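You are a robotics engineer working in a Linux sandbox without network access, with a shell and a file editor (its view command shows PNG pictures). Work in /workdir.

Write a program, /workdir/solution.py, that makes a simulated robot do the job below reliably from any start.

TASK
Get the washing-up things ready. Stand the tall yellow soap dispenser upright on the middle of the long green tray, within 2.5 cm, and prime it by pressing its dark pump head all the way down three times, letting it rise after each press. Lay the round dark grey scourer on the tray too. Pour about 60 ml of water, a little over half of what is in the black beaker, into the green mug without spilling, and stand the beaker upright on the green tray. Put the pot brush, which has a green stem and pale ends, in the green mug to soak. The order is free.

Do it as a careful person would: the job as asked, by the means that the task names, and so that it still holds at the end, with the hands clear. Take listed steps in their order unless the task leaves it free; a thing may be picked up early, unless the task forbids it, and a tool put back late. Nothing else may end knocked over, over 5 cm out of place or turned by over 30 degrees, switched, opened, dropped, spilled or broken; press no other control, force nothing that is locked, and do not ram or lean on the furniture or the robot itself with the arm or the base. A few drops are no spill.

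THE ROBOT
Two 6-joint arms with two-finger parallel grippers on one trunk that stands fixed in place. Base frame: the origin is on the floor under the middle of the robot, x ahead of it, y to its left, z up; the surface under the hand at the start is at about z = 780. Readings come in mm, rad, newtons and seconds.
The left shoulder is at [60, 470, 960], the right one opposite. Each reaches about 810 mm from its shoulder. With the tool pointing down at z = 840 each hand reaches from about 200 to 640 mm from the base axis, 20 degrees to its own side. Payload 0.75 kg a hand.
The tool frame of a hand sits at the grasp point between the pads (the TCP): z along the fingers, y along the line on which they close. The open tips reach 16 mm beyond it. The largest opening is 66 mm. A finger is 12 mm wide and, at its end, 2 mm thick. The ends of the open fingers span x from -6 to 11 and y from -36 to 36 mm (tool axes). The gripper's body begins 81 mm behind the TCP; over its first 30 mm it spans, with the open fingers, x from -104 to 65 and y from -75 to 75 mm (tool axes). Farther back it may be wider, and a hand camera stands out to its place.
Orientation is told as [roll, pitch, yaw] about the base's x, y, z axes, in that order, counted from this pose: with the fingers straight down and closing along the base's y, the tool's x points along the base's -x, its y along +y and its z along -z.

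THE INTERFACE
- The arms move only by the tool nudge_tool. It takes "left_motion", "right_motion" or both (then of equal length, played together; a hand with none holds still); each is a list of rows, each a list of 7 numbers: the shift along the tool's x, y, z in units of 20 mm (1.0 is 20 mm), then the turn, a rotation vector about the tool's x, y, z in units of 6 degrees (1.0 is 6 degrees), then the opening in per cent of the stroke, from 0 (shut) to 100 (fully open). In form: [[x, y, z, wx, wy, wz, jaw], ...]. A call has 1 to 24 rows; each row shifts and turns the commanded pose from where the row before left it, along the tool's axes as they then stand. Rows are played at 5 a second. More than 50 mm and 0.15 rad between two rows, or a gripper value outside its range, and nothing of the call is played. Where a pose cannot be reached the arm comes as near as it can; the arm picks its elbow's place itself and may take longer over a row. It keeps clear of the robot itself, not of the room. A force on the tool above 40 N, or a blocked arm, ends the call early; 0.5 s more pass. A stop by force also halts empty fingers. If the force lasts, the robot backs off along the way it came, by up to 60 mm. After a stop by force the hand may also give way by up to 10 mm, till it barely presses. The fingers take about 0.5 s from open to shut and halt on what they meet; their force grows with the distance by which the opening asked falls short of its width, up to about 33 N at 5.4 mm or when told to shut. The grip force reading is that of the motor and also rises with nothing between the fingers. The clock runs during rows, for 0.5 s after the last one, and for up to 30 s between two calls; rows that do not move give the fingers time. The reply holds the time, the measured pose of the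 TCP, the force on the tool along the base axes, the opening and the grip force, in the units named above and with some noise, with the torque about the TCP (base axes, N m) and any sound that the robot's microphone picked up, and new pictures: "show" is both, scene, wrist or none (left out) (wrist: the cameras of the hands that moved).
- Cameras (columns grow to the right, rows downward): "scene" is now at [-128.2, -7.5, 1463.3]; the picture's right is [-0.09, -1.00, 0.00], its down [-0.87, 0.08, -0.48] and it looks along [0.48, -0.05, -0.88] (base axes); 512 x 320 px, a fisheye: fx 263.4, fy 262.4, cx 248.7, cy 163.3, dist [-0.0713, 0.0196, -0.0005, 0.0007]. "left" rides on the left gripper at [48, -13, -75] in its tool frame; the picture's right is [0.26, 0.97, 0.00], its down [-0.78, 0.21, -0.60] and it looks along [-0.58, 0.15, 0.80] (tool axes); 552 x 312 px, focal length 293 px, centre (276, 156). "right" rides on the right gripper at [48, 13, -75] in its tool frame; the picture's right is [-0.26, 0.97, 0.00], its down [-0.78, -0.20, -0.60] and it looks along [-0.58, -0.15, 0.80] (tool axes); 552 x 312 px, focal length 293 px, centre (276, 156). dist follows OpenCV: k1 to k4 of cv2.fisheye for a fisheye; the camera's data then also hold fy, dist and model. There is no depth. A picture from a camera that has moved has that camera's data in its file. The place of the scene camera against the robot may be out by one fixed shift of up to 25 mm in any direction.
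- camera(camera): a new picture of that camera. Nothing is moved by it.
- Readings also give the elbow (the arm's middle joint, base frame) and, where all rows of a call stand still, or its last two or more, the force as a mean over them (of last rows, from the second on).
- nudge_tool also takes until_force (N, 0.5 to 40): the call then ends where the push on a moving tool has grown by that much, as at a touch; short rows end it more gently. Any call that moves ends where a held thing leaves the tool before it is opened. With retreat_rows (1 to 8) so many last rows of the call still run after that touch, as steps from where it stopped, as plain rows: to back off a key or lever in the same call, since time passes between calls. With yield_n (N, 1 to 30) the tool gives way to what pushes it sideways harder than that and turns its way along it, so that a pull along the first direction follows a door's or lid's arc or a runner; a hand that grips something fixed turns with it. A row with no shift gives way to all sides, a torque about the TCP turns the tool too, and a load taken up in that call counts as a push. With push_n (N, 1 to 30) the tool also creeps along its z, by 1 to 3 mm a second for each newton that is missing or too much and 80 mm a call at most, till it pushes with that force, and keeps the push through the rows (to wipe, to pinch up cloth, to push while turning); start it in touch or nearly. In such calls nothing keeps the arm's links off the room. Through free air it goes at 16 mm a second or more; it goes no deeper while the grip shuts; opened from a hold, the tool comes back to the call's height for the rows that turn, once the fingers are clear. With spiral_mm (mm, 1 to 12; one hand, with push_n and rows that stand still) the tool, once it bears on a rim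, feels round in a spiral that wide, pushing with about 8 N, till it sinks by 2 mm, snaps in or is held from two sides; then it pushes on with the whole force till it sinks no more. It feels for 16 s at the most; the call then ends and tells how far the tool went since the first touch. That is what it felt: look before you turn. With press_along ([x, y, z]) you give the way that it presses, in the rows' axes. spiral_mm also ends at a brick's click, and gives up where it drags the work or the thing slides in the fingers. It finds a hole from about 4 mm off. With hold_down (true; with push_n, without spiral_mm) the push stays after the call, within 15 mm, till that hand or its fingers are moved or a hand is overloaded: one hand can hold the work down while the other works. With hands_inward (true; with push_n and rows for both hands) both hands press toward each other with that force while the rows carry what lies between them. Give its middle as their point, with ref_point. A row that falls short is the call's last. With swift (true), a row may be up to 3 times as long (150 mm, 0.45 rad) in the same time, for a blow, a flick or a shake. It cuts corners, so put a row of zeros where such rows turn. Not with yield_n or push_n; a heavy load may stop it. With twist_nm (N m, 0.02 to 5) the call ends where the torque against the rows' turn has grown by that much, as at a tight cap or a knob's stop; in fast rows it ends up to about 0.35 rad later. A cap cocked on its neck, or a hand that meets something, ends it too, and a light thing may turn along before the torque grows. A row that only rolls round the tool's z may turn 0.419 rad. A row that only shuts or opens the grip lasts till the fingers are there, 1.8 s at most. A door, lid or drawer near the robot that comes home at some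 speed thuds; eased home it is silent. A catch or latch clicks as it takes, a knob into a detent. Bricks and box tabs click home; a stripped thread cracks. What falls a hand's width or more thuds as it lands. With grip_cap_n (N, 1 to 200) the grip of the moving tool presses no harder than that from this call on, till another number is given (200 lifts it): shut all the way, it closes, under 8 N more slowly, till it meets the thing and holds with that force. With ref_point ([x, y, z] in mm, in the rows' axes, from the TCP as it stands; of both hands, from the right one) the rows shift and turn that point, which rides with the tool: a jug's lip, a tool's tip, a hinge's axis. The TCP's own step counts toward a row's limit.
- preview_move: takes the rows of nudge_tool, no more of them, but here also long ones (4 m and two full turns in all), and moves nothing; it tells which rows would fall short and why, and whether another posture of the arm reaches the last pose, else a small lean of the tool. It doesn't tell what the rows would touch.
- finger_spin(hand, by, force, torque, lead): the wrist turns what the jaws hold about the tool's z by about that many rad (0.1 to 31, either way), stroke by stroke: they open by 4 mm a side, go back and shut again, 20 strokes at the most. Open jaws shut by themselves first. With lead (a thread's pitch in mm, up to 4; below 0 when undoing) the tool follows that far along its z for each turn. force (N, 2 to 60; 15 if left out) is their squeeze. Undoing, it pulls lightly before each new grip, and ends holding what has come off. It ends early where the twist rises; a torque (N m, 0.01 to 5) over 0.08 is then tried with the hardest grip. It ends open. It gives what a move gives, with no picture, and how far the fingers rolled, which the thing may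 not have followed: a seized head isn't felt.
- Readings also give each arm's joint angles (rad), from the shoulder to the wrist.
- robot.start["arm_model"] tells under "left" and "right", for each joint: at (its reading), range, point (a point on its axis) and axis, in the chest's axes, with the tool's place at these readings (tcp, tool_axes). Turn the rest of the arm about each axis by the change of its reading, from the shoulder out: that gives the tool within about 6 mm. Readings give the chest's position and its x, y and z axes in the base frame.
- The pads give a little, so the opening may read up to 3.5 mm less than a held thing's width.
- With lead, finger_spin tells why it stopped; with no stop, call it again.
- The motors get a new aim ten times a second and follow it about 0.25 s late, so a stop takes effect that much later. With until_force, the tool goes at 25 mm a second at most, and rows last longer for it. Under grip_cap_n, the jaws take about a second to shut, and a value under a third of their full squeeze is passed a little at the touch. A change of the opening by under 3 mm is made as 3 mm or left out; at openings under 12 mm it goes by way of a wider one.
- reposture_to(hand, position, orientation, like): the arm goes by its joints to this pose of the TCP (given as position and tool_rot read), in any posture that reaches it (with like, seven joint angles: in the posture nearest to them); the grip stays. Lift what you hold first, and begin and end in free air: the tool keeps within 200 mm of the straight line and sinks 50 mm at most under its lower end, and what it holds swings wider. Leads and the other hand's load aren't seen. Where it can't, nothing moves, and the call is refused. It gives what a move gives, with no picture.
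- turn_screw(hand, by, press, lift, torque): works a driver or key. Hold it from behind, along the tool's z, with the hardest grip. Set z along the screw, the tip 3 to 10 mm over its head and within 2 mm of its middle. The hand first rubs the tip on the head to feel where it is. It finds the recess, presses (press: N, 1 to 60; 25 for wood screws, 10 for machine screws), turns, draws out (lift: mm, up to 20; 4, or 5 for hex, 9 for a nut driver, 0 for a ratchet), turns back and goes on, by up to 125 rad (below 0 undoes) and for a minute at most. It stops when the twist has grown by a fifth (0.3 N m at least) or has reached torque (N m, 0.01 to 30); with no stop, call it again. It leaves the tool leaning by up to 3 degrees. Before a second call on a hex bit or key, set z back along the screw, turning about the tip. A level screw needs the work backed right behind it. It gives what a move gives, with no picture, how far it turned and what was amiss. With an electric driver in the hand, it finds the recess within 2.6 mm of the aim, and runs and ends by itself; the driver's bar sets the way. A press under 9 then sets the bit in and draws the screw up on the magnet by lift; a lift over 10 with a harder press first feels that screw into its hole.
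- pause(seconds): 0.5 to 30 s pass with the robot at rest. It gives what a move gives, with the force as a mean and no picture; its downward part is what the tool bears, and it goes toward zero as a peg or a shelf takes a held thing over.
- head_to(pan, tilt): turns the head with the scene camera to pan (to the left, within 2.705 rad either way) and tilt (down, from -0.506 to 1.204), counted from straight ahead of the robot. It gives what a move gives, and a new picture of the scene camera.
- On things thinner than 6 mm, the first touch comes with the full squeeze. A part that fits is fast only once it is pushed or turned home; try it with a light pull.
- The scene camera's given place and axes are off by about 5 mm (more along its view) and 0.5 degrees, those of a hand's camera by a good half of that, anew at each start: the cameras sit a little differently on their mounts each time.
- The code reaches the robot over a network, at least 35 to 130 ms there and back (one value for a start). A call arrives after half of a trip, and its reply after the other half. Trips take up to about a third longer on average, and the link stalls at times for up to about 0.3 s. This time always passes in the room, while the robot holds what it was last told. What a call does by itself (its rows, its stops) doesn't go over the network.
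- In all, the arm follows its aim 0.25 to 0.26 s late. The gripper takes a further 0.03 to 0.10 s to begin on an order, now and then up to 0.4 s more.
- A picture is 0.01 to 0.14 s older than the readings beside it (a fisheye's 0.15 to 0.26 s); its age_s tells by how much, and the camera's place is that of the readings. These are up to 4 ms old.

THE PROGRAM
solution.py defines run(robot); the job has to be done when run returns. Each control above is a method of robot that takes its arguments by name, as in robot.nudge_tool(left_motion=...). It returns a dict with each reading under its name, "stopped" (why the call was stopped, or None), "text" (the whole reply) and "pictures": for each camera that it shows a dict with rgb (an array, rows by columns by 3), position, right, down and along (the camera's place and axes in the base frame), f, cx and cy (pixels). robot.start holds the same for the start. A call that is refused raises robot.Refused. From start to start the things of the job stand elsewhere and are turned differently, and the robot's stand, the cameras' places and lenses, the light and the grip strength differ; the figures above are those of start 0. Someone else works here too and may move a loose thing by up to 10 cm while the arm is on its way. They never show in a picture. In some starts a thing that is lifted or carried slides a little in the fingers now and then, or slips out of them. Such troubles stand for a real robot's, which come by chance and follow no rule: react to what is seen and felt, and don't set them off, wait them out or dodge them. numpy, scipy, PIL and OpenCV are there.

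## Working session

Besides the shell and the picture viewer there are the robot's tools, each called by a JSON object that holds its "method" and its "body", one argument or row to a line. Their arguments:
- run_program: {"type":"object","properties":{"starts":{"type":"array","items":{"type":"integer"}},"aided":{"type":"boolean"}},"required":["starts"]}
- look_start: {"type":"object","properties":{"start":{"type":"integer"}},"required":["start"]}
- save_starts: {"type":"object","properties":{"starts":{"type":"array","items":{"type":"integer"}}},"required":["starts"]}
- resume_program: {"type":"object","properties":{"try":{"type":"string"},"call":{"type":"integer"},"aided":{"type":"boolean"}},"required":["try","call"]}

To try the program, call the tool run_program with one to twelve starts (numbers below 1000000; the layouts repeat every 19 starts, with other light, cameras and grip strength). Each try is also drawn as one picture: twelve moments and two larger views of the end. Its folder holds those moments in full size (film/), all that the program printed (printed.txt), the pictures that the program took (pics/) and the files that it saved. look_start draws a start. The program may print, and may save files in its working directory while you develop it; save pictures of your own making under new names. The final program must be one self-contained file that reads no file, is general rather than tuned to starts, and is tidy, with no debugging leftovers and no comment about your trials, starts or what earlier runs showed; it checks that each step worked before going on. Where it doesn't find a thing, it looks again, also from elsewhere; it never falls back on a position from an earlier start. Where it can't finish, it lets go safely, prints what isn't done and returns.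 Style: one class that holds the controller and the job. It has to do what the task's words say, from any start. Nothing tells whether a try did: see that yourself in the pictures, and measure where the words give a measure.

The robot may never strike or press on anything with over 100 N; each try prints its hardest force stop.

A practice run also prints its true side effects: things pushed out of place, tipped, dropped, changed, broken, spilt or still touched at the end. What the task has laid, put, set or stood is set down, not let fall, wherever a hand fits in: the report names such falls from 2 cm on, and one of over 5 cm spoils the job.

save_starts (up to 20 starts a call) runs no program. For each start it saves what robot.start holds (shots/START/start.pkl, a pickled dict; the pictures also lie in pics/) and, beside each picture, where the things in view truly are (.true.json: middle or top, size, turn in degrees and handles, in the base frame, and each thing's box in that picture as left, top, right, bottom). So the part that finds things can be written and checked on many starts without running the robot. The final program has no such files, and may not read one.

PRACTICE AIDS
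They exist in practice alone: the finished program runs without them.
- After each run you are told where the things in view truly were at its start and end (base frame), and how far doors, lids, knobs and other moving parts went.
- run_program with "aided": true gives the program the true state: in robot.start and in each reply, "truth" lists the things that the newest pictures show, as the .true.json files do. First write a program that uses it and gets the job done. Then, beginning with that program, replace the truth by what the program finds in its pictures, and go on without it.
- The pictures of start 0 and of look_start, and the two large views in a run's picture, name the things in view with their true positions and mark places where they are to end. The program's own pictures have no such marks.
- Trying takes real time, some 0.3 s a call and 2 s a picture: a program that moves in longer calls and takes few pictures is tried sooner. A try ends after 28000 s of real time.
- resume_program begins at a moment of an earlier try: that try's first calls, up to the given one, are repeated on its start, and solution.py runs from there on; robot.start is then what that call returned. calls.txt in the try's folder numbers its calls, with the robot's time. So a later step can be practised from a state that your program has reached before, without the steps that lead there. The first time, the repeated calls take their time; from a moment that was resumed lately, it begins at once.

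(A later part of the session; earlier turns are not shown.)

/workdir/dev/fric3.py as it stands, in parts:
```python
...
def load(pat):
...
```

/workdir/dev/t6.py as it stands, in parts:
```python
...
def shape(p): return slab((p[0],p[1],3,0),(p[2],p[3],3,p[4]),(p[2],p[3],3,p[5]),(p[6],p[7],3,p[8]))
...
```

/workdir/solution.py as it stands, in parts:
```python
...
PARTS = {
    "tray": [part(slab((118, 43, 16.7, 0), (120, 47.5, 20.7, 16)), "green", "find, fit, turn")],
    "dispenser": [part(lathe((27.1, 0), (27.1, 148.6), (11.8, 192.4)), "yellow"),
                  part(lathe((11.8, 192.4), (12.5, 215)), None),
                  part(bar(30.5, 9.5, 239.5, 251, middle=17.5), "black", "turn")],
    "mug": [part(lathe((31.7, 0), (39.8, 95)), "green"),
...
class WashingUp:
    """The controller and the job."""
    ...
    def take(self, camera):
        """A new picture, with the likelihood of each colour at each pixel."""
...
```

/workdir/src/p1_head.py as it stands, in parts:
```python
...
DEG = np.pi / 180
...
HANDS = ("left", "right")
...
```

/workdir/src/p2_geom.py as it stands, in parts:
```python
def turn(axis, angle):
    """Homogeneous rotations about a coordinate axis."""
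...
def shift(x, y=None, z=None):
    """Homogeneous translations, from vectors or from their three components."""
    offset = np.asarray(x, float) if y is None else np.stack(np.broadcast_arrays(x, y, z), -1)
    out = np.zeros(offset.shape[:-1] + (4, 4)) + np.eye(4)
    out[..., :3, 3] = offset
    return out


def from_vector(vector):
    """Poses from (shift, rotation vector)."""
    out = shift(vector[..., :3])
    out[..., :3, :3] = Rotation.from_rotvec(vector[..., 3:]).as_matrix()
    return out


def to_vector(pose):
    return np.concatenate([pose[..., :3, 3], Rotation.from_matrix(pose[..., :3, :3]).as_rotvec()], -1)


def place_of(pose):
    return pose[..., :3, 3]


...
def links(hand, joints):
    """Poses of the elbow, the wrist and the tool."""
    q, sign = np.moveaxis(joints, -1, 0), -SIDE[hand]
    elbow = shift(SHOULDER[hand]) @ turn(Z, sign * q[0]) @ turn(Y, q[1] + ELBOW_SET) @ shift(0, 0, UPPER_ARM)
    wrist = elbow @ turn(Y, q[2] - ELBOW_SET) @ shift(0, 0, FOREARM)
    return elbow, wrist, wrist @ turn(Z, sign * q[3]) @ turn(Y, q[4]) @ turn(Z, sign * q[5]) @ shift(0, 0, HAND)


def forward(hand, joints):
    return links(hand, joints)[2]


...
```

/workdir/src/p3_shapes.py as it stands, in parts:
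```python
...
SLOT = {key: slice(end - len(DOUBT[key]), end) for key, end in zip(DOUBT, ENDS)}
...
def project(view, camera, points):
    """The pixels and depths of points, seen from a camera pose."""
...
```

```bash
cd /workdir && export OMP_NUM_THREADS=1 OPENBLAS_NUM_THREADS=1 && cat > dev/pfit2.py <<'E'
import pickle,sys
exec(open('src/p1_head.py').read()+open('src/p2_geom.py').read())
from scipy.optimize import least_squares
np.set_printoptions(precision=2,suppress=True,linewidth=200)
def gtorque(h,q):
    def U(q):
        e,w,t=links(h,q); return (0.8*place_of(e)[...,Z]*.7+1.0*(place_of(e)+place_of(w))[...,Z]/2+1.2*place_of(t@shift(-10,0,-115))[...,Z])*9.81/1000
    return -(U(q+1e-4*np.eye(6))-U(q))/1e-4
FE={'const':lambda r:[], 'grav':lambda r:[r['g']/np.array([1,8,4,1,1,.2])],'sgn':lambda r:[np.tanh(r['g']/np.array([1,.5,.3,.1,.1,.02]))],'slide':lambda r:[r['sl']],'gain':lambda r:[r['q']-[.5,0,1.8,0,0,0]],
    'sin':lambda r:[np.sin(r['q']),np.cos(r['q'])]}
for run in sys.argv[1:]:
  for h in HANDS:
    R=[r for r in pickle.load(open(f'runs/{run}/cams.pkl','rb')) if r['hand']==h]
    for r in R: r['g']=gtorque(h,r['q']); r['W']=np.linalg.cholesky(np.linalg.inv(r['P']+np.diag(np.array([.7,.7,.7,.002,.002,.002])**2))).T
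    print(run,h,len(R))
    for name in FE:
        F=np.array([[np.ones(6)]+FE[name](r) for r in R]); Q=np.array([r['q'] for r in R]); G=np.array([r['given'] for r in R]); C=np.array([r['cam'] for r in R]); W=np.array([r['W'] for r in R])
        def miss(p):
            dq=(F*p[6:].reshape(-1,6)).sum(1)*DEG
            return to_vector(np.linalg.inv(forward(h,Q+dq)@np.linalg.inv(forward(h,Q))@G@from_vector(p[:6]*[1,1,1,DEG,DEG,DEG]))@C)
        f=lambda p:np.r_[np.einsum('nij,nj->ni',W,miss(p)).ravel(),p[:3]/3,p[3:6]/.5,p[6:]/3]
        s=least_squares(f,np.zeros(6+6*F.shape[1]),loss='soft_l1',f_scale=2); m=miss(s.x)
        print('  %-6s cost %4.0f'%(name,s.cost),'mm %.1f deg %.2f'%(np.sqrt(np.median((m[:,:3]**2).sum(1))),np.sqrt(np.median((m[:,3:]**2).sum(1)))/DEG),*(s.x.reshape(-1,6)[(0 if name=='const' else 2):]))
E
python dev/pfit2.py 019_start3 019_start6 019_start9
```

```text
019_start3 left 19
  const  cost  131 mm 3.2 deg 0.42 [ 4.82  0.68  2.82 -0.15 -0.08 -0.1 ] [-0.63  0.64 -0.59 -0.28  3.02 -2.19]
  grav   cost  124 mm 3.1 deg 0.37 [ 0.   -0.37 -0.23  0.01 -0.01  0.46]
  sgn    cost  127 mm 3.2 deg 0.44 [-0.   -1.25 -0.3   0.07  0.03  0.04]
  slide  cost  126 mm 3.0 deg 0.44 [-0.01  0.03  0.11 -0.01  0.04  0.11]
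  gain   cost  117 mm 3.0 deg 0.43 [ 0.05  0.37  0.52 -0.01  0.1   0.01]
  sin    cost  103 mm 3.0 deg 0.44 [-0.39 -0.06 -0.01 -0.07  0.02 -0.02] [-0.44 -1.59 -0.31  0.15 -0.12  0.01]
019_start3 right 13
  const  cost   16 mm 1.9 deg 0.19 [-1.76  5.16 -1.34 -0.06 -0.18 -0.05] [ 0.37 -0.03 -0.09 -0.87  0.61  0.6 ]
  grav   cost   14 mm 1.7 deg 0.17 [-0.   -0.17  0.03 -0.1  -0.04  0.18]
  sgn    cost   15 mm 1.8 deg 0.18 [-0.   -0.08 -0.05 -0.02  0.    0.03]
  slide  cost   15 mm 1.8 deg 0.17 [-0.01 -0.05  0.01 -0.01  0.01 -0.02]
  gain   cost   14 mm 1.7 deg 0.15 [ 0.11 -0.13  0.03 -0.01  0.05  0.01]
  sin    cost   13 mm 1.5 deg 0.16 [-0.06 -0.19 -0.18 -0.04  0.1   0.02] [-0.29 -0.06  0.11  0.04 -0.   -0.05]
019_start6 left 20
  const  cost   86 mm 2.2 deg 0.30 [ 4.38 -2.12  4.38 -0.14 -0.22 -0.37] [-1.44  0.27 -0.16  2.7   1.77  0.97]
  grav   cost   83 mm 2.3 deg 0.30 [ 0.   -0.03  0.24 -0.18 -0.03 -0.19]
  sgn    cost   83 mm 2.3 deg 0.29 [ 0.    0.15 -0.08 -0.13 -0.02 -0.02]
  slide  cost   84 mm 2.1 deg 0.30 [ 0.03 -0.04 -0.05 -0.06  0.01 -0.01]
  gain   cost   83 mm 2.2 deg 0.28 [ 0.1  -0.03  0.06 -0.01  0.14  0.02]
  sin    cost   81 mm 2.1 deg 0.31 [ 0.05 -0.18  0.02 -0.01  0.16  0.06] [-0.07  0.58 -0.03  0.08 -0.01  0.01]
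019_start6 right 17
  const  cost   43 mm 2.0 deg 0.26 [ 0.11  0.15  3.81 -0.11  0.18  0.2 ] [-0.81 -0.31  0.25  2.69 -0.64  1.88]
  grav   cost   40 mm 2.1 deg 0.24 [ 0.    0.14  0.12  0.09 -0.02  0.53]
  sgn    cost   40 mm 2.0 deg 0.25 [-0.    0.01  0.11  0.12  0.09  0.1 ]
  slide  cost   41 mm 1.7 deg 0.25 [-0.03  0.01 -0.05  0.02 -0.06  0.  ]
  gain   cost   38 mm 2.2 deg 0.21 [-0.24 -0.26 -0.28  0.01 -0.08 -0.02]
  sin    cost   36 mm 2.2 deg 0.22 [-0.09 -0.22  0.24  0.09 -0.12  0.03] [ 0.37 -0.17  0.2  -0.02  0.05  0.13]
019_start9 left 17
  const  cost   44 mm 2.6 deg 0.30 [-2.11 -0.46  5.12  0.18 -0.18 -0.01] [ 1.11  0.21 -0.4  -3.3   0.21 -1.72]
  grav   cost   41 mm 2.4 deg 0.33 [-0.   -0.14 -0.26  0.02  0.08  0.69]
  sgn    cost   43 mm 2.6 deg 0.29 [ 0.   -0.06 -0.2   0.01  0.02  0.1 ]
  slide  cost   41 mm 2.5 deg 0.29 [-0.03 -0.07 -0.05 -0.02 -0.11 -0.02]
  gain   cost   39 mm 2.0 deg 0.31 [0.07 0.27 0.34 0.01 0.1  0.03]
  sin    cost   39 mm 2.0 deg 0.30 [ 0.02  0.23 -0.08  0.03  0.08  0.05] [-0.05  0.15 -0.31 -0.01  0.02 -0.07]
019_start9 right 7
  const  cost   20 mm 2.3 deg 0.37 [-0.88  1.31  0.53  0.15 -0.05 -0.1 ] [-0.16  0.34  0.13 -1.15  0.27 -2.6 ]
  grav   cost   17 mm 2.7 deg 0.28 [ 0.   -0.13 -0.37 -0.5   0.08  0.31]
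  sgn    cost   19 mm 2.4 deg 0.33 [-0.    0.19  0.03 -0.24 -0.04  0.02]
  slide  cost   18 mm 2.0 deg 0.29 [-0.12  0.02 -0.09 -0.04 -0.37 -0.12]
  gain   cost   17 mm 3.1 deg 0.30 [ 0.24  0.22  0.51 -0.09  0.34 -0.04]
  sin    cost   13 mm 2.7 deg 0.21 [ 1.52 -0.13  0.59  0.83  0.33  0.34] [ 0.61 -0.16 -0.58  0.48 -0.29 -0.4 ]
```

```bash
cd /workdir && export OMP_NUM_THREADS=1 OPENBLAS_NUM_THREADS=1; cat > dev/trace.py <<'E'
import pickle,sys
exec(open('src/p1_head.py').read()+open('src/p2_geom.py').read()+open('src/p3_shapes.py').read())
np.set_printoptions(precision=1,suppress=True,linewidth=200)
calls,pics=pickle.load(open(f'runs/{sys.argv[1]}/log.pkl','rb')); h=sys.argv[2]
for n,cam,rep,rd,st,P,th in pics:
    if n>int(sys.argv[3]): break
    if cam==h or len(sys.argv)>4: print(n,cam[0],'dq',st[SLOT[h+' joints']]/DEG,'sd',np.sqrt(np.diag(P))[SLOT[h+' joints']]/DEG,'mount',st[SLOT[h]][:3],st[SLOT[h]][3:]/DEG,'tab',st[SLOT['table']],'scene',st[SLOT['scene']][:3])
E
python dev/trace.py 018_start3 right 170; grep "look right" runs/018_start3/log.txt | head -12
```

```text
9 r dq [-0.5 -0.6 -1.  -0.8  2.2 -0.3] sd [0.8 0.8 1.2 0.5 1.  1.1] mount [-0.1  0.6 -0.5] [ 0. -0. -0.] tab [-2.2] scene [  2.2  18.4 -12.1]
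28 r dq [-0.3 -0.8 -0.7 -0.3  2.7  0.1] sd [0.6 0.7 1.  0.3 0.7 0.9] mount [ 2.1  0.2 -2. ] [-0.4  0.1  0. ] tab [-0.2] scene [  6.1  20.  -14.7]
58 r dq [ 0.5  0.2 -1.3 -0.6  2.4  0.8] sd [0.4 0.5 0.8 0.3 0.6 0.7] mount [ 1.1 -0.8 -3.8] [-0.5  0.1  0. ] tab [-0.3] scene [  5.   20.6 -13.1]
97 r dq [ 0.6  0.4 -1.7 -0.6  2.5  0.9] sd [0.3 0.5 0.7 0.3 0.6 0.6] mount [ 1.3 -0.7 -4.3] [-0.5  0.1  0.1] tab [-0.1] scene [  4.6  20.4 -13.3]
99 r dq [ 0.8  0.  -1.  -0.7  2.2  1. ] sd [0.3 0.4 0.6 0.3 0.5 0.5] mount [ 1.2 -0.3 -3.4] [-0.4  0.1  0.1] tab [0.1] scene [  5.1  21.  -13.6]
102 r dq [ 0.7 -0.3 -0.4 -0.6  1.7  0.9] sd [0.3 0.4 0.5 0.2 0.5 0.5] mount [ 1.7  0.3 -3.5] [-0.4 -0.  -0.1] tab [-0.2] scene [  6.2  21.8 -13.3]
129 r dq [ 0.6 -0.2 -0.5 -0.7  1.8  0.8] sd [0.2 0.3 0.5 0.2 0.4 0.5] mount [ 1.5  0.2 -3.7] [-0.4 -0.  -0.1] tab [-0.] scene [  6.9  21.2 -13.1]
131 r dq [ 0.6 -0.1 -0.6 -0.7  1.9  0.9] sd [0.3 0.4 0.5 0.3 0.4 0.5] mount [ 1.8  0.2 -3.7] [-0.4 -0.  -0.1] tab [0.1] scene [  6.3  21.2 -13.3]
135 r dq [ 0.6 -0.1 -0.5 -0.7  1.9  0.9] sd [0.3 0.4 0.5 0.3 0.5 0.5] mount [ 1.7  0.2 -3.7] [-0.4 -0.  -0.1] tab [0.1] scene [  6.3  20.9 -13.3]
148 r dq [ 0.7 -0.2 -0.6 -0.8  1.9  0.9] sd [0.2 0.3 0.5 0.3 0.4 0.5] mount [ 1.6  0.2 -3.8] [-0.4 -0.  -0.1] tab [0.1] scene [  6.2  20.7 -13.4]
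150 r dq [ 0.7 -0.1 -0.6 -0.8  1.9  1. ] sd [0.3 0.3 0.5 0.3 0.4 0.5] mount [ 1.7  0.2 -3.8] [-0.4 -0.  -0.1] tab [0.1] scene [  6.2  20.8 -13.4]
153 r dq [ 0.6 -0.5 -1.1 -0.6  2.2  0.5] sd [0.2 0.3 0.4 0.2 0.3 0.5] mount [ 1.3 -1.4 -1.3] [-0.3 -0.2 -0.2] tab [-0.1] scene [  6.9  20.5 -13.1]
164 r dq [ 0.5 -0.2 -1.2 -0.6  2.3  0.6] sd [0.2 0.3 0.5 0.2 0.3 0.5] mount [ 1.4 -1.7 -1.1] [-0.4 -0.2 -0.2] tab [0.] scene [  7.   20.2 -13.2]
166 r dq [ 0.5 -0.2 -1.  -0.5  2.3  0.6] sd [0.2 0.3 0.4 0.2 0.3 0.5] mount [ 1.4 -1.7 -1. ] [-0.4 -0.2 -0.2] tab [-0.1] scene [  7.   20.3 -13.1]
169 r dq [ 0.5 -0.4 -1.2 -0.5  2.3  0.4] sd [0.2 0.3 0.4 0.2 0.3 0.5] mount [ 1.3 -2.1 -0.3] [-0.3 -0.3 -0.2] tab [-0.1] scene [  7.2  20.1 -13. ]
  9 look right tra 0.92/1.0 dis 0.73/1.0 sco 0.97/0.9  | 
 28 look right tra 0.88/0.3 dis 0.82/0.4 mug 0.42/0.8  | bea[-1.6  3. ]
 58 look right dis 0.43/0.3 mug 0.50/0.9 bea 0.39/0.3  | 
 97 look right tra!0.42/0.2 mug 0.57/1.0 bea 0.63/0.6 sco 0.98/1.0  | 
 99 look right tra 0.71/0.7 dis 0.37/0.4 mug 0.56/0.9 bea!0.21/0.2 bru 0.74/1.0  | 
102 look right tra 0.53/0.2 mug 0.42/1.0 bea 0.66/0.4 bru 0.68/0.7 sco 0.74/0.7  | 
129 look right tra 0.88/0.6 dis 0.75/1.0 bea 0.52/0.6  | 
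131 look right tra 0.69/0.5 dis 0.53/0.5 sco 0.96/1.0  | 
135 look right tra!0.08/0.5 dis!0.06/1.0 mug!0.00/0.3 bea!0.26/0.2 sco!0.17/0.9  | 
148 look right tra 0.87/0.6 dis 0.74/1.0 bea 0.48/0.5  | 
150 look right tra 0.77/0.7 dis 0.58/0.6 bea 0.56/0.4 sco 0.91/1.0  | 
153 look right tra!0.02/0.6 dis 0.52/0.7 mug!-0.00/0.4 bea!0.10/0.2 sco!-0.27/0.8  | 
```

```bash
cd /workdir && export OMP_NUM_THREADS=1 OPENBLAS_NUM_THREADS=1 && cat > dev/fing.py <<'E'
import pickle,sys
exec(open('src/p1_head.py').read()+open('src/p2_geom.py').read()+open('src/p3_shapes.py').read())
M={(3,'left'):[4.82,.68,2.82,-.15,-.08,-.1],(3,'right'):[-1.76,5.16,-1.34,-.06,-.18,-.05],(6,'left'):[4.38,-2.12,4.38,-.14,-.22,-.37],(6,'right'):[.11,.15,3.81,-.11,.18,.2],(9,'left'):[-2.11,-.46,5.12,.18,-.18,-.01],(9,'right'):[-.88,1.31,.53,.15,-.05,-.1]}
ims=[]
for (s,h),m in M.items():
    out=[o for o in pickle.load(open(f'runs/019_start{s}/post.pkl','rb'))[0] if o[0]==h]
    im=np.median([o[1]['pictures'][h]['rgb'] for o in out],0)[...,::-1]; p=out[0][1]['pictures'][h]; r=out[0][2]
    roll,pitch,yaw=r[h+'_tool_rot']; T=shift(r[h+'_position'])@turn(Z,yaw)@turn(Y,pitch)@turn(X,roll)@turn(Y,np.pi)
    G=shift(p['position']); G[:3,:3]=np.column_stack([p['right'],p['down'],p['along']]); G=np.linalg.inv(T)@G
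    print(s,h,place_of(G).round(1),p['f'],p['cx'],p['cy'],r[h+'_width'])
    im=cv2.resize(np.uint8(255*(im/255)**.6)[30:150,140:410],None,fx=2,fy=2,interpolation=cv2.INTER_CUBIC)
    v=SimpleNamespace(fisheye=None,focal=p['f'],centre=np.array([p['cx'],p['cy']])-.5)
    pts=np.array([(x,y,16.) for x in(-6,6) for y in(-33,33)])
    for col,cam in(((0,0,255),G),((0,255,0),G@from_vector(np.array(m)*[1,1,1,DEG,DEG,DEG]))):
        for u in project(v,cam,pts)[0]: cv2.circle(im,tuple(int(round(c)) for c in (u-[140,30])*2+.5),2,col,-1)
    ims.append(im)
cv2.imwrite('m0.png',np.vstack([np.hstack(ims[i:i+2]) for i in(0,2,4)]))
E
python dev/fing.py
```

```text
3 left [ 48.7 -13.9 -74.6] 292.9 276.0 156.0 66.0
3 right [ 50.2  12.2 -72.7] 292.9 276.0 156.0 66.0
6 left [ 47.  -13.8 -73.9] 292.9 276.0 156.0 66.1
6 right [ 47.7  11.8 -73.7] 292.9 276.0 156.0 66.1
9 left [ 49.  -13.4 -74.7] 292.9 276.0 156.0 66.0
9 right [ 49.3  12.9 -73.8] 292.9 276.0 156.0 66.0
```

View /workdir/m0.png

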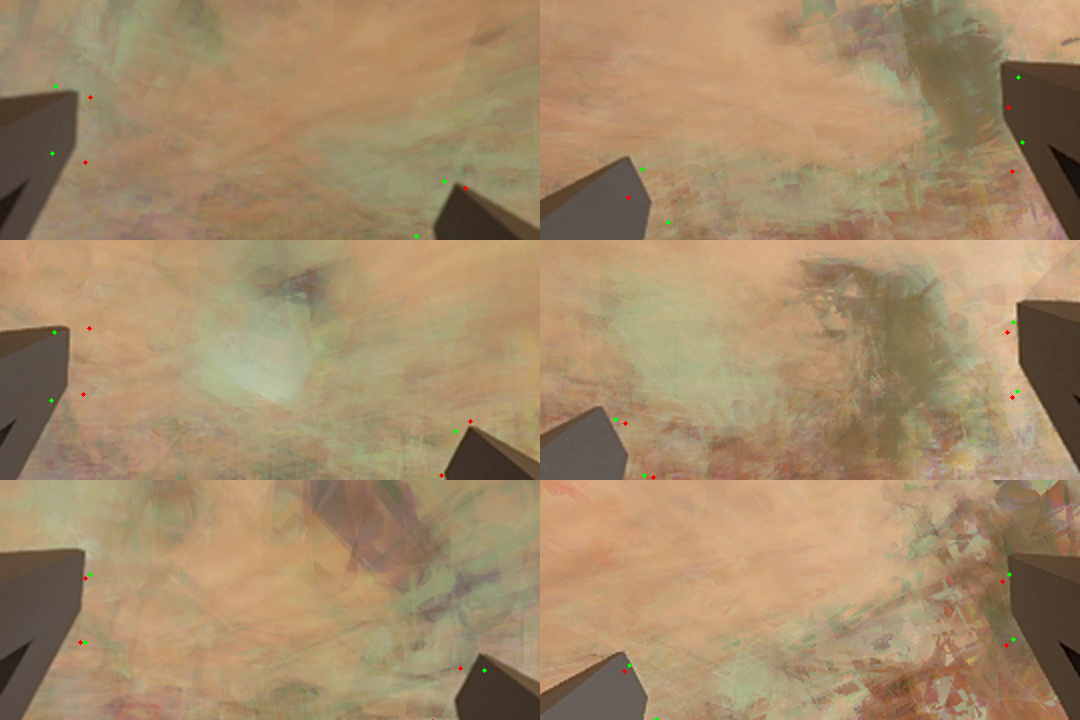

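```bash
cd /workdir && export OMP_NUM_THREADS=1 OPENBLAS_NUM_THREADS=1 && cat > dev/cstab.py <<'E'
import pickle,sys
exec(open('solution.py').read())
np.set_printoptions(precision=2,suppress=True,linewidth=200)
class R:
    def camera(s,camera): return s.rep
calls,pics=pickle.load(open(f'runs/{sys.argv[1]}/log.pkl','rb'))
rb=R(); rb.start=pics[0][3]; w=WashingUp(rb)
for n,cam,rep,rd,st,P,th in pics:
    rb.rep=rep; w.readings=rd; w.state=st; w.doubt=P; w.things={k:SimpleNamespace(**t) for k,t in th.items()}
    if n>int(sys.argv[3]): break
    v=w.take(cam)
    if cam!=sys.argv[2]: continue
    o=''
    for i,name in enumerate(PARTS):
        m=cv2.erode(np.uint8(v.owner==i),None,iterations=3)>0
        if m.sum()>150 and name in('tray','dispenser','scourer'): o+=f' {name[:3]}{np.median(v.shades[m],0)}'
    print(n,'dip %.0f'%(np.arcsin(-v.given[2,2])/DEG),'wood',w.wood[cam],'mean %.0f'%v.rgb.mean(),o)
E
python dev/cstab.py 018_start3 right 190; python dev/cstab.py 018_start3 left 130
```

```text
9 dip 51 wood [ 0.38 -0.01  4.67] mean 71  tra[-0.06  0.51  4.65] dis[0.36 0.4  3.96] sco[ 0.11 -0.03  4.16]
28 dip 50 wood [ 0.34 -0.03  4.88] mean 65  tra[-0.06  0.51  4.8 ] dis[0.34 0.41 4.3 ]
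58 dip 50 wood [ 0.34 -0.04  4.8 ] mean 74  tra[-0.04  0.5   4.28] dis[0.41 0.42 3.87] sco[ 0.13 -0.07  3.92]
97 dip 51 wood [ 0.34 -0.03  4.87] mean 82  tra[-0.04  0.49  4.46] sco[ 0.11 -0.04  4.24]
99 dip 50 wood [ 0.37 -0.03  4.81] mean 81  tra[-0.05  0.49  4.74] dis[0.22 0.55 4.14]
102 dip 42 wood [ 0.33 -0.05  4.91] mean 82  tra[-0.03  0.47  4.52] sco[ 0.11 -0.04  4.27]
129 dip 43 wood [ 0.36 -0.01  4.85] mean 69  tra[-0.06  0.51  4.73] dis[0.26 0.45 4.36]
131 dip 50 wood [ 0.38 -0.01  4.66] mean 69  tra[-0.05  0.5   4.66] dis[0.27 0.48 3.98] sco[ 0.11 -0.04  4.2 ]
135 dip -5 wood [ 0.27 -0.06  5.1 ] mean 77  tra[0.2  0.35 3.79] dis[0.27 0.23 4.27] sco[ 0.27 -0.05  4.48]
148 dip 42 wood [ 0.36 -0.01  4.76] mean 61  tra[-0.06  0.51  4.64] dis[0.26 0.45 4.19]
150 dip 50 wood [ 0.38 -0.02  4.68] mean 68  tra[-0.05  0.51  4.67] dis[0.27 0.48 4.07] sco[ 0.11 -0.04  4.22]
153 dip -3 wood [ 0.27 -0.05  5.06] mean 77  tra[ 0.29 -0.03  4.77] dis[0.3  0.3  4.03] sco[ 0.33 -0.09  3.69]
164 dip 42 wood [ 0.36 -0.    4.81] mean 67  tra[-0.06  0.51  4.68] dis[0.26 0.46 4.32]
166 dip 50 wood [ 0.38 -0.01  4.7 ] mean 71  tra[-0.05  0.51  4.71] dis[0.26 0.48 4.1 ] sco[ 0.11 -0.03  4.26]
169 dip -2 wood [ 0.26 -0.05  5.07] mean 78  tra[ 0.27 -0.04  4.89] dis[0.3  0.3  4.04] sco[ 0.33 -0.09  3.67]
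182 dip 46 wood [ 0.37 -0.01  4.65] mean 62  tra[-0.06  0.51  4.58] dis[0.26 0.47 4.27]
184 dip 50 wood [ 0.37 -0.01  4.72] mean 71  tra[-0.05  0.5   4.68] dis[0.26 0.49 4.07] sco[ 0.11 -0.04  4.23]
188 dip 4 wood [ 0.28 -0.04  5.05] mean 89  sco[ 0.3  -0.05  4.48]
6 dip 51 wood [ 0.38 -0.01  4.52] mean 65  tra[-0.06  0.5   4.46] dis[0.26 0.44 4.6 ] sco[ 0.11 -0.04  4.15]
13 dip 41 wood [0.4  0.   4.55] mean 62  tra[-0.06  0.51  4.48] dis[0.26 0.42 4.5 ]
15 dip 49 wood [ 0.38 -0.    4.59] mean 71  tra[-0.08  0.53  4.71]
18 dip 7 wood [ 0.3  -0.03  4.91] mean 73  tra[-0.05  0.51  4.49] dis[0.23 0.41 4.56]
61 dip 40 wood [0.39 0.   4.55] mean 61  tra[-0.06  0.5   4.43] dis[0.34 0.36 3.91] sco[ 0.1  -0.03  4.27]
63 dip 49 wood [ 0.39 -0.    4.58] mean 68  tra[-0.07  0.51  4.1 ] dis[0.28 0.35 4.39]
67 dip -36 wood [ 0.39 -0.    4.58] mean 54  dis[0.2  0.05 4.55]
```

```bash
cd /workdir; grep -A32 "BRING beaker" runs/018_start5/log.txt | head -42 | cut -c1-165; echo; grep -A22 "BRING beaker" runs/018_start4/log.txt | head -24 | cut -c1-165; echo; grep -B5 "SETBACK in pick" runs/018_start1/log.txt | cut -c1-165
```

```text
 79 BRING beaker left cost 0.6 dip 47
 80  glide l 1 at [ 425.  132. 1053.] miss [-0.9 -2.1  3.3] q [43. 28. 52.  3. 94.  5.] w 66.0
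 81 look left tra 0.98/0.7 dis 0.82/1.0 bea 0.83/0.5 sco 0.62/0.3  | 
 82  glide l 1 at [342. 120. 977.] miss [ 0.1  2.5 -4.2] q [51. 18. 82.  3. 76.  3.] w 66.0
 83 look left tra 0.94/0.4 dis 0.64/0.7 bea 0.75/1.0 sco 0.65/0.6  | 
 83 water beaker 112.1
 83 PICK_UP beaker left cost 0.6 dip 47
 84  glide l 2 at [411. 111. 871.] miss [ 3.  -2.2  2.3] q [ 34.  24. 106.  65.  34. -99.] w 66.0
 85 look scene tra 0.92/0.4 dis 0.85/1.0 mug 0.75/1.0 bea 0.71/0.7 bru 0.86/0.8 sco 0.70/0.8  | 
 86 look left tra 0.85/0.3 bea 0.71/0.6 bru 0.19/0.5  | 
 87  glide l 3 at [410.  91. 845.] miss [0.1 0.  0.3] q [  36.   28.  104.   69.   32. -101.] w 66.0
 88  glide l 3 at [413.  69. 823.] miss [ 1.1 -0.   0.9] q [  38.   34.  100.   72.   30. -101.] w 66.0
 89  jaw l 0 54.0
 90  glide l 4 at [412.  67. 865.] miss [-1.6 -0.7 -2.7] q [ 38.  28. 100.  62.  32. -90.] w 56.4
 90 POUR left 112.1
 91  glide l 2 at [308. -83. 941.] miss [-2.2  0.   1.7] q [ 53.  47.  50.  47.  72. -83.] w 56.4
 91 CONFIRM mug left
 92 look scene mug 0.65/0.7 bru 0.51/0.3  | bea[-0.1 -1.5]
 93  glide l 10 at [325. -75. 927.] miss [-1.2 -0.2 -2.8] q [ 61.  44.  50.  12.  67. -73.] w 56.4
 94  glide l 1 at [325. -75. 930.] miss [-1.8 -0.   0.2] q [ 61.  43.  50.  13.  68. -73.] w 56.4
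 96  glide l 8 at [312. -81. 945.] miss [ 1.2  1.6 -6.2] q [ 53.  47.  48.  46.  74. -82.] w 56.4
 96 PUT_DOWN left
 98  glide l 3 at [545.  77. 874.] miss [-0.8 -1.5  2.8] q [ 32.  39.  78.  47.  28. -61.] w 56.4
 98 CONFIRM tray left
 99 look scene tra 0.91/0.5 dis 0.75/1.0 mug 0.37/1.0 bru 0.84/0.8 sco 0.71/0.8  | mug[17.7 -0.2] bea[-0.3  0.2]
100  glide l 1 at [546.  78. 873.] miss [0.4 0.  2. ] q [ 32.  39.  78.  45.  28. -60.] w 56.4
101  glide l 1 at [546.  79. 871.] miss [ 0.6  0.5 -1. ] q [ 32.  39.  78.  45.  28. -60.] w 56.4
102  glide l 2 at [545.  78. 855.] miss [-0.4 -0.3  0.5] q [ 32.  41.  79.  49.  27. -63.] w 56.4
106  sink [3.3, 1.3, 0.7, 0.5] drift [ 2.1 -2.4 -5.9] z 26.6 F [2.2, -1.1, 8.4]
107 LET_GO left
108  jaw l 66 66.0
109  glide l 6 at [528. 118. 900.] miss [3.1 0.1 5.7] q [ 29.  30.  89.  51.  28. -67.] w 66.0
110  glide l 1 at [ 290.  468. 1183.] miss [-0.1 -1.6  2.9] q [ -0. -20.  87.   4. 111.   0.] w 66.0
--
114 BRING beaker left cost 0.6 dip 47
115  glide l 1 at [ 426.  135. 1048.] miss [ 0.2  1.  -1.6] q [42. 28. 52.  3. 96.  5.] w 66.0
116 look left tra 0.97/0.4 dis 0.78/1.0 bea 0.56/1.0  | 
117  glide l 1 at [464. 115. 984.] miss [-1.9 -0.2 -0.9] q [41. 38. 48.  4. 90.  3.] w 66.0
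118 look left tra 0.94/0.4 dis 0.74/0.6 bea 0.53/1.0  | 
118 water beaker 67.7
118 PICK_UP beaker left cost 0.6 dip 47
119  glide l 2 at [525. 121. 875.] miss [1.1 2.  2.4] q [ 29.  32.  91.  54.  26. -72.] w 66.0

 11 BRING beaker left cost 0.8 dip 33
 12  glide l 1 at [ 515.  179. 1031.] miss [ 0.1 -1.4  1.4] q [34. 32. 51. -2. 90. -2.] w 65.9
 13 look left tra 0.99/0.6 mug 0.60/0.2  | 
 14  glide l 1 at [311. 153. 979.] miss [ 0.6 -0.  -1.7] q [52.  9. 96. -1. 76. -4.] w 65.9
 15 look left tra 0.96/0.5 mug 0.73/1.0 bea 0.72/1.0 bru 0.86/0.8 sco 0.84/0.6  | 
 15 water beaker 111.8
 15 PICK_UP beaker left cost 0.8 dip 33
 16  glide l 2 at [327. 105. 858.] miss [-0.1 -0.3  1.6] q [ 75.  27. 114. -80.  57. 126.] w 65.9
 17 look scene tra 0.98/0.8 dis 0.90/1.0 mug 0.62/1.0 bru 0.86/1.0 sco 0.96/1.0  | 
 18 look left dis!0.46/0.2 bea 0.84/0.6  | 
 19  glide l 3 at [355. 107. 838.] miss [-0.   1.6 -0.4] q [ 71.  31. 112. -85.  55. 128.] w 65.9
 20  glide l 1 at [355. 105. 838.] miss [ 0.3 -0.3  0.1] q [ 71.  31. 112. -85.  55. 128.] w 65.9
 21  glide l 3 at [382. 105. 821.] miss [ 0.1 -0.1  0. ] q [ 67.  35. 109. -89.  53. 130.] w 65.9
 22  jaw l 0 54.4
 23  glide l 4 at [383. 105. 865.] miss [ 0.2  1.6 -0.7] q [ 67.  28. 109. -83.  53. 122.] w 54.4
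 23 POUR left 111.8
 24  glide l 2 at [444. -29. 933.] miss [-2.3  0.5 -4.8] q [ 68.  54.  45. -59.  78.  84.] w 54.4
 24 CONFIRM mug left
 25 look scene tra 0.98/0.5 dis 0.86/0.8 sco 0.97/1.0  | bea[-1.8  0.1]
 26  glide r 1 at [ 351. -147. 1145.] miss [-0.6  1.1  0.1] q [ 48.  18.  48.   3. 111. -15.] w 65.9
 27 look right tra 0.92/0.5 dis 0.87/0.6 bru 0.55/1.0 sco 0.99/0.7  | bea[-2.4  0.3]
 28  glide r 1 at [ 288. -470. 1180.] miss [-1.9 -0.4 -0.1] q [  1. -21.  87.   2. 112.   1.] w 65.9
 28 SETBACK in confirm the mug is not to be seen
--

131 look right sco 0.96/1.0  | bru[ 6.1 -0.6]
131 PICK_UP scourer right cost 0.9 dip 32
132  glide r 2 at [ 520. -312.  829.] miss [-2.3 -0.7 -1.4] q [  -1.   35.  106.   81.   57. -132.] w 65.9
133 look scene tra 0.89/0.6 dis 0.74/1.0 mug 0.66/0.8 bea 0.48/0.8 bru 0.52/0.5 sco 0.94/1.0  | bru[ 6.3 -0.5] MOVED ['scourer [ 9. 65. -0.]']
134 look right tra!0.39/0.3 dis 0.62/0.9 mug!0.02/0.2 sco 0.34/1.0  | bru[ 6.3 -0.4]
134 SETBACK in pick_up the scourer is no longer where it was
```

```bash
cd /workdir && export OMP_NUM_THREADS=1 OPENBLAS_NUM_THREADS=1; cp -r src dev/src_v1; cat dev/ptest.py; python dev/ptest.py 2>&1 | tail -22
```

```text
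from cfit import *
from multiprocessing import Pool
def world(s,T=None):
    st=pickle.load(open(f'/workdir/shots/{s}/start.pkl','rb'))
    if T is None:
        T={}
        for c in('scene','left','right'): T.update(truth_of(json.load(open(f'/workdir/shots/{s}/pics/000_{c}.true.json'))['things']))
    r=Fake(st); r.reply=st; w=WashingUp(r); seed(w,T); w.hunt=lambda *a:(0,0,None); w.vote_on_turn=lambda *a:0
    for c in('scene','left','right'): w.look(c)
    w.state[:]=0; seed(w,T); w.readings=dict(st)
    for h in HANDS: w.readings[h+'_joint angles']=np.insert(w.rest_joints(h),2,0)
    w.must_pour=lambda: True
    return w
def one(s):
    w=world(s); t=time.time(); todo=frozenset(GRASPS); L=w.layout()
    K={sd:{} for sd in(1,-1)}; C={sd:w.plan_order(todo,L,sd,K[sd])[0] for sd in(1,-1)}; sd=min(C,key=C.get); o=f'{s} {C[1]:.0f}/{C[-1]:.0f} {time.time()-t:.0f}s'
    while todo:
        p=K[sd][todo][1]; g=p.grasp; o+=f' | {p.name[:3]} {p.hand[0]} {p.cost:.1f} d{np.arcsin(-g[2,2])/DEG:.0f} a{(np.arctan2(g[1,2],g[0,2])-bearing(p.hand,g[:3,3]))/DEG:.0f}'
        L={**L,p.name:shift(w.goal_of(p.name,L,sd))}; todo=todo-{p.name}
    p=w.plan_press(L); return o+f' | press {p.hand[0]} {p.cost:.1f} d{np.arcsin(-p.touch[2,2])/DEG:.0f}'
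if __name__=='__main__':
    print([round(brim_tilt(v)/DEG,1) for v in (112,81,52)])
    for o in Pool(2).map(one,range(19)): print(o)
[np.float64(41.4), np.float64(54.3), np.float64(63.1)]
0 1/4 1s | sco r 0.4 d58 a24 | dis l 0.0 d3 a0 | bea l 0.4 d26 a-48 | bru r 0.0 d80 a15 | press l 0.1 d33
1 1/43 1s | bea l 0.3 d26 a36 | bru r 0.0 d65 a-2 | dis l 0.0 d3 a0 | sco r 0.7 d32 a49 | press l 0.1 d33
2 1/5 1s | sco r 0.2 d70 a12 | dis l 0.0 d3 a-0 | bea l 0.3 d40 a-60 | bru r 0.1 d65 a-49 | press r 0.0 d42
3 2/43 1s | bea l 0.2 d40 a48 | bru r 0.0 d65 a20 | sco r 1.5 d32 a-49 | dis l 0.0 d3 a-12 | press l 0.1 d33
4 3/43 1s | bea l 0.7 d40 a48 | dis l 0.0 d3 a12 | bru r 0.2 d35 a-56 | sco r 2.0 d32 a24 | press l 0.1 d33
5 1/2 1s | sco r 0.2 d70 a12 | dis l 0.0 d3 a0 | bea l 0.7 d47 a-36 | bru r 0.0 d80 a-15 | press r 0.1 d42
6 2/43 1s | bea l 1.1 d33 a48 | bru r 0.2 d35 a-59 | sco r 0.2 d70 a0 | dis l 0.1 d3 a-36 | press r 0.1 d33
7 1/1 1s | bea r 0.6 d26 a-72 | bru r 0.1 d80 a54 | sco r 0.2 d82 a0 | dis r 0.0 d3 a0 | press r 0.0 d42
8 2/2 1s | sco l 1.4 d48 a0 | dis l 0.0 d3 a-12 | bea l 0.3 d40 a-48 | bru r 0.3 d35 a90 | press l 0.0 d42
9 2/46 1s | sco r 1.3 d40 a-73 | dis l 0.0 d3 a0 | bea l 0.2 d40 a-48 | bru r 0.0 d65 a15 | press l 0.0 d42
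10 1/8 1s | sco r 0.4 d58 a36 | dis r 0.0 d3 a-12 | bea l 0.7 d40 a-48 | bru l 0.1 d35 a25 | press r 0.1 d33
11 5/42 1s | dis l 1.0 d3 a36 | bea l 3.7 d26 a-60 | bru r 0.0 d80 a-21 | sco r 0.5 d40 a49 | press r 0.1 d33
12 4/84 1s | bea l 0.8 d47 a72 | bru r 0.3 d50 a79 | sco r 3.1 d40 a-73 | dis l 0.0 d3 a12 | press l 0.2 d33
13 1/2 1s | sco r 0.2 d70 a0 | dis l 0.0 d3 a-12 | bea l 0.3 d33 a-48 | bru r 0.2 d35 a74 | press l 0.1 d33
14 2/2 1s | sco r 0.6 d58 a36 | dis l 0.1 d3 a24 | bea l 0.9 d26 a-48 | bru r 0.0 d80 a16 | press r 0.1 d33
15 2/43 1s | bea l 0.6 d54 a-36 | bru l 0.0 d50 a-11 | sco r 0.9 d48 a24 | dis l 0.0 d3 a12 | press l 0.1 d33
16 1/42 1s | bea l 0.2 d54 a36 | bru r 0.3 d65 a-76 | sco r 0.2 d70 a-24 | dis l 0.0 d3 a0 | press l 0.0 d42
17 2/41 1s | bea l 0.8 d40 a48 | bru r 0.3 d80 a85 | sco r 0.6 d40 a61 | dis l 0.0 d3 a12 | press l 0.1 d33
18 2/42 1s | dis l 0.0 d3 a-12 | bea l 0.7 d47 a-36 | bru r 0.1 d65 a38 | sco r 0.7 d40 a61 | press l 0.1 d33
```

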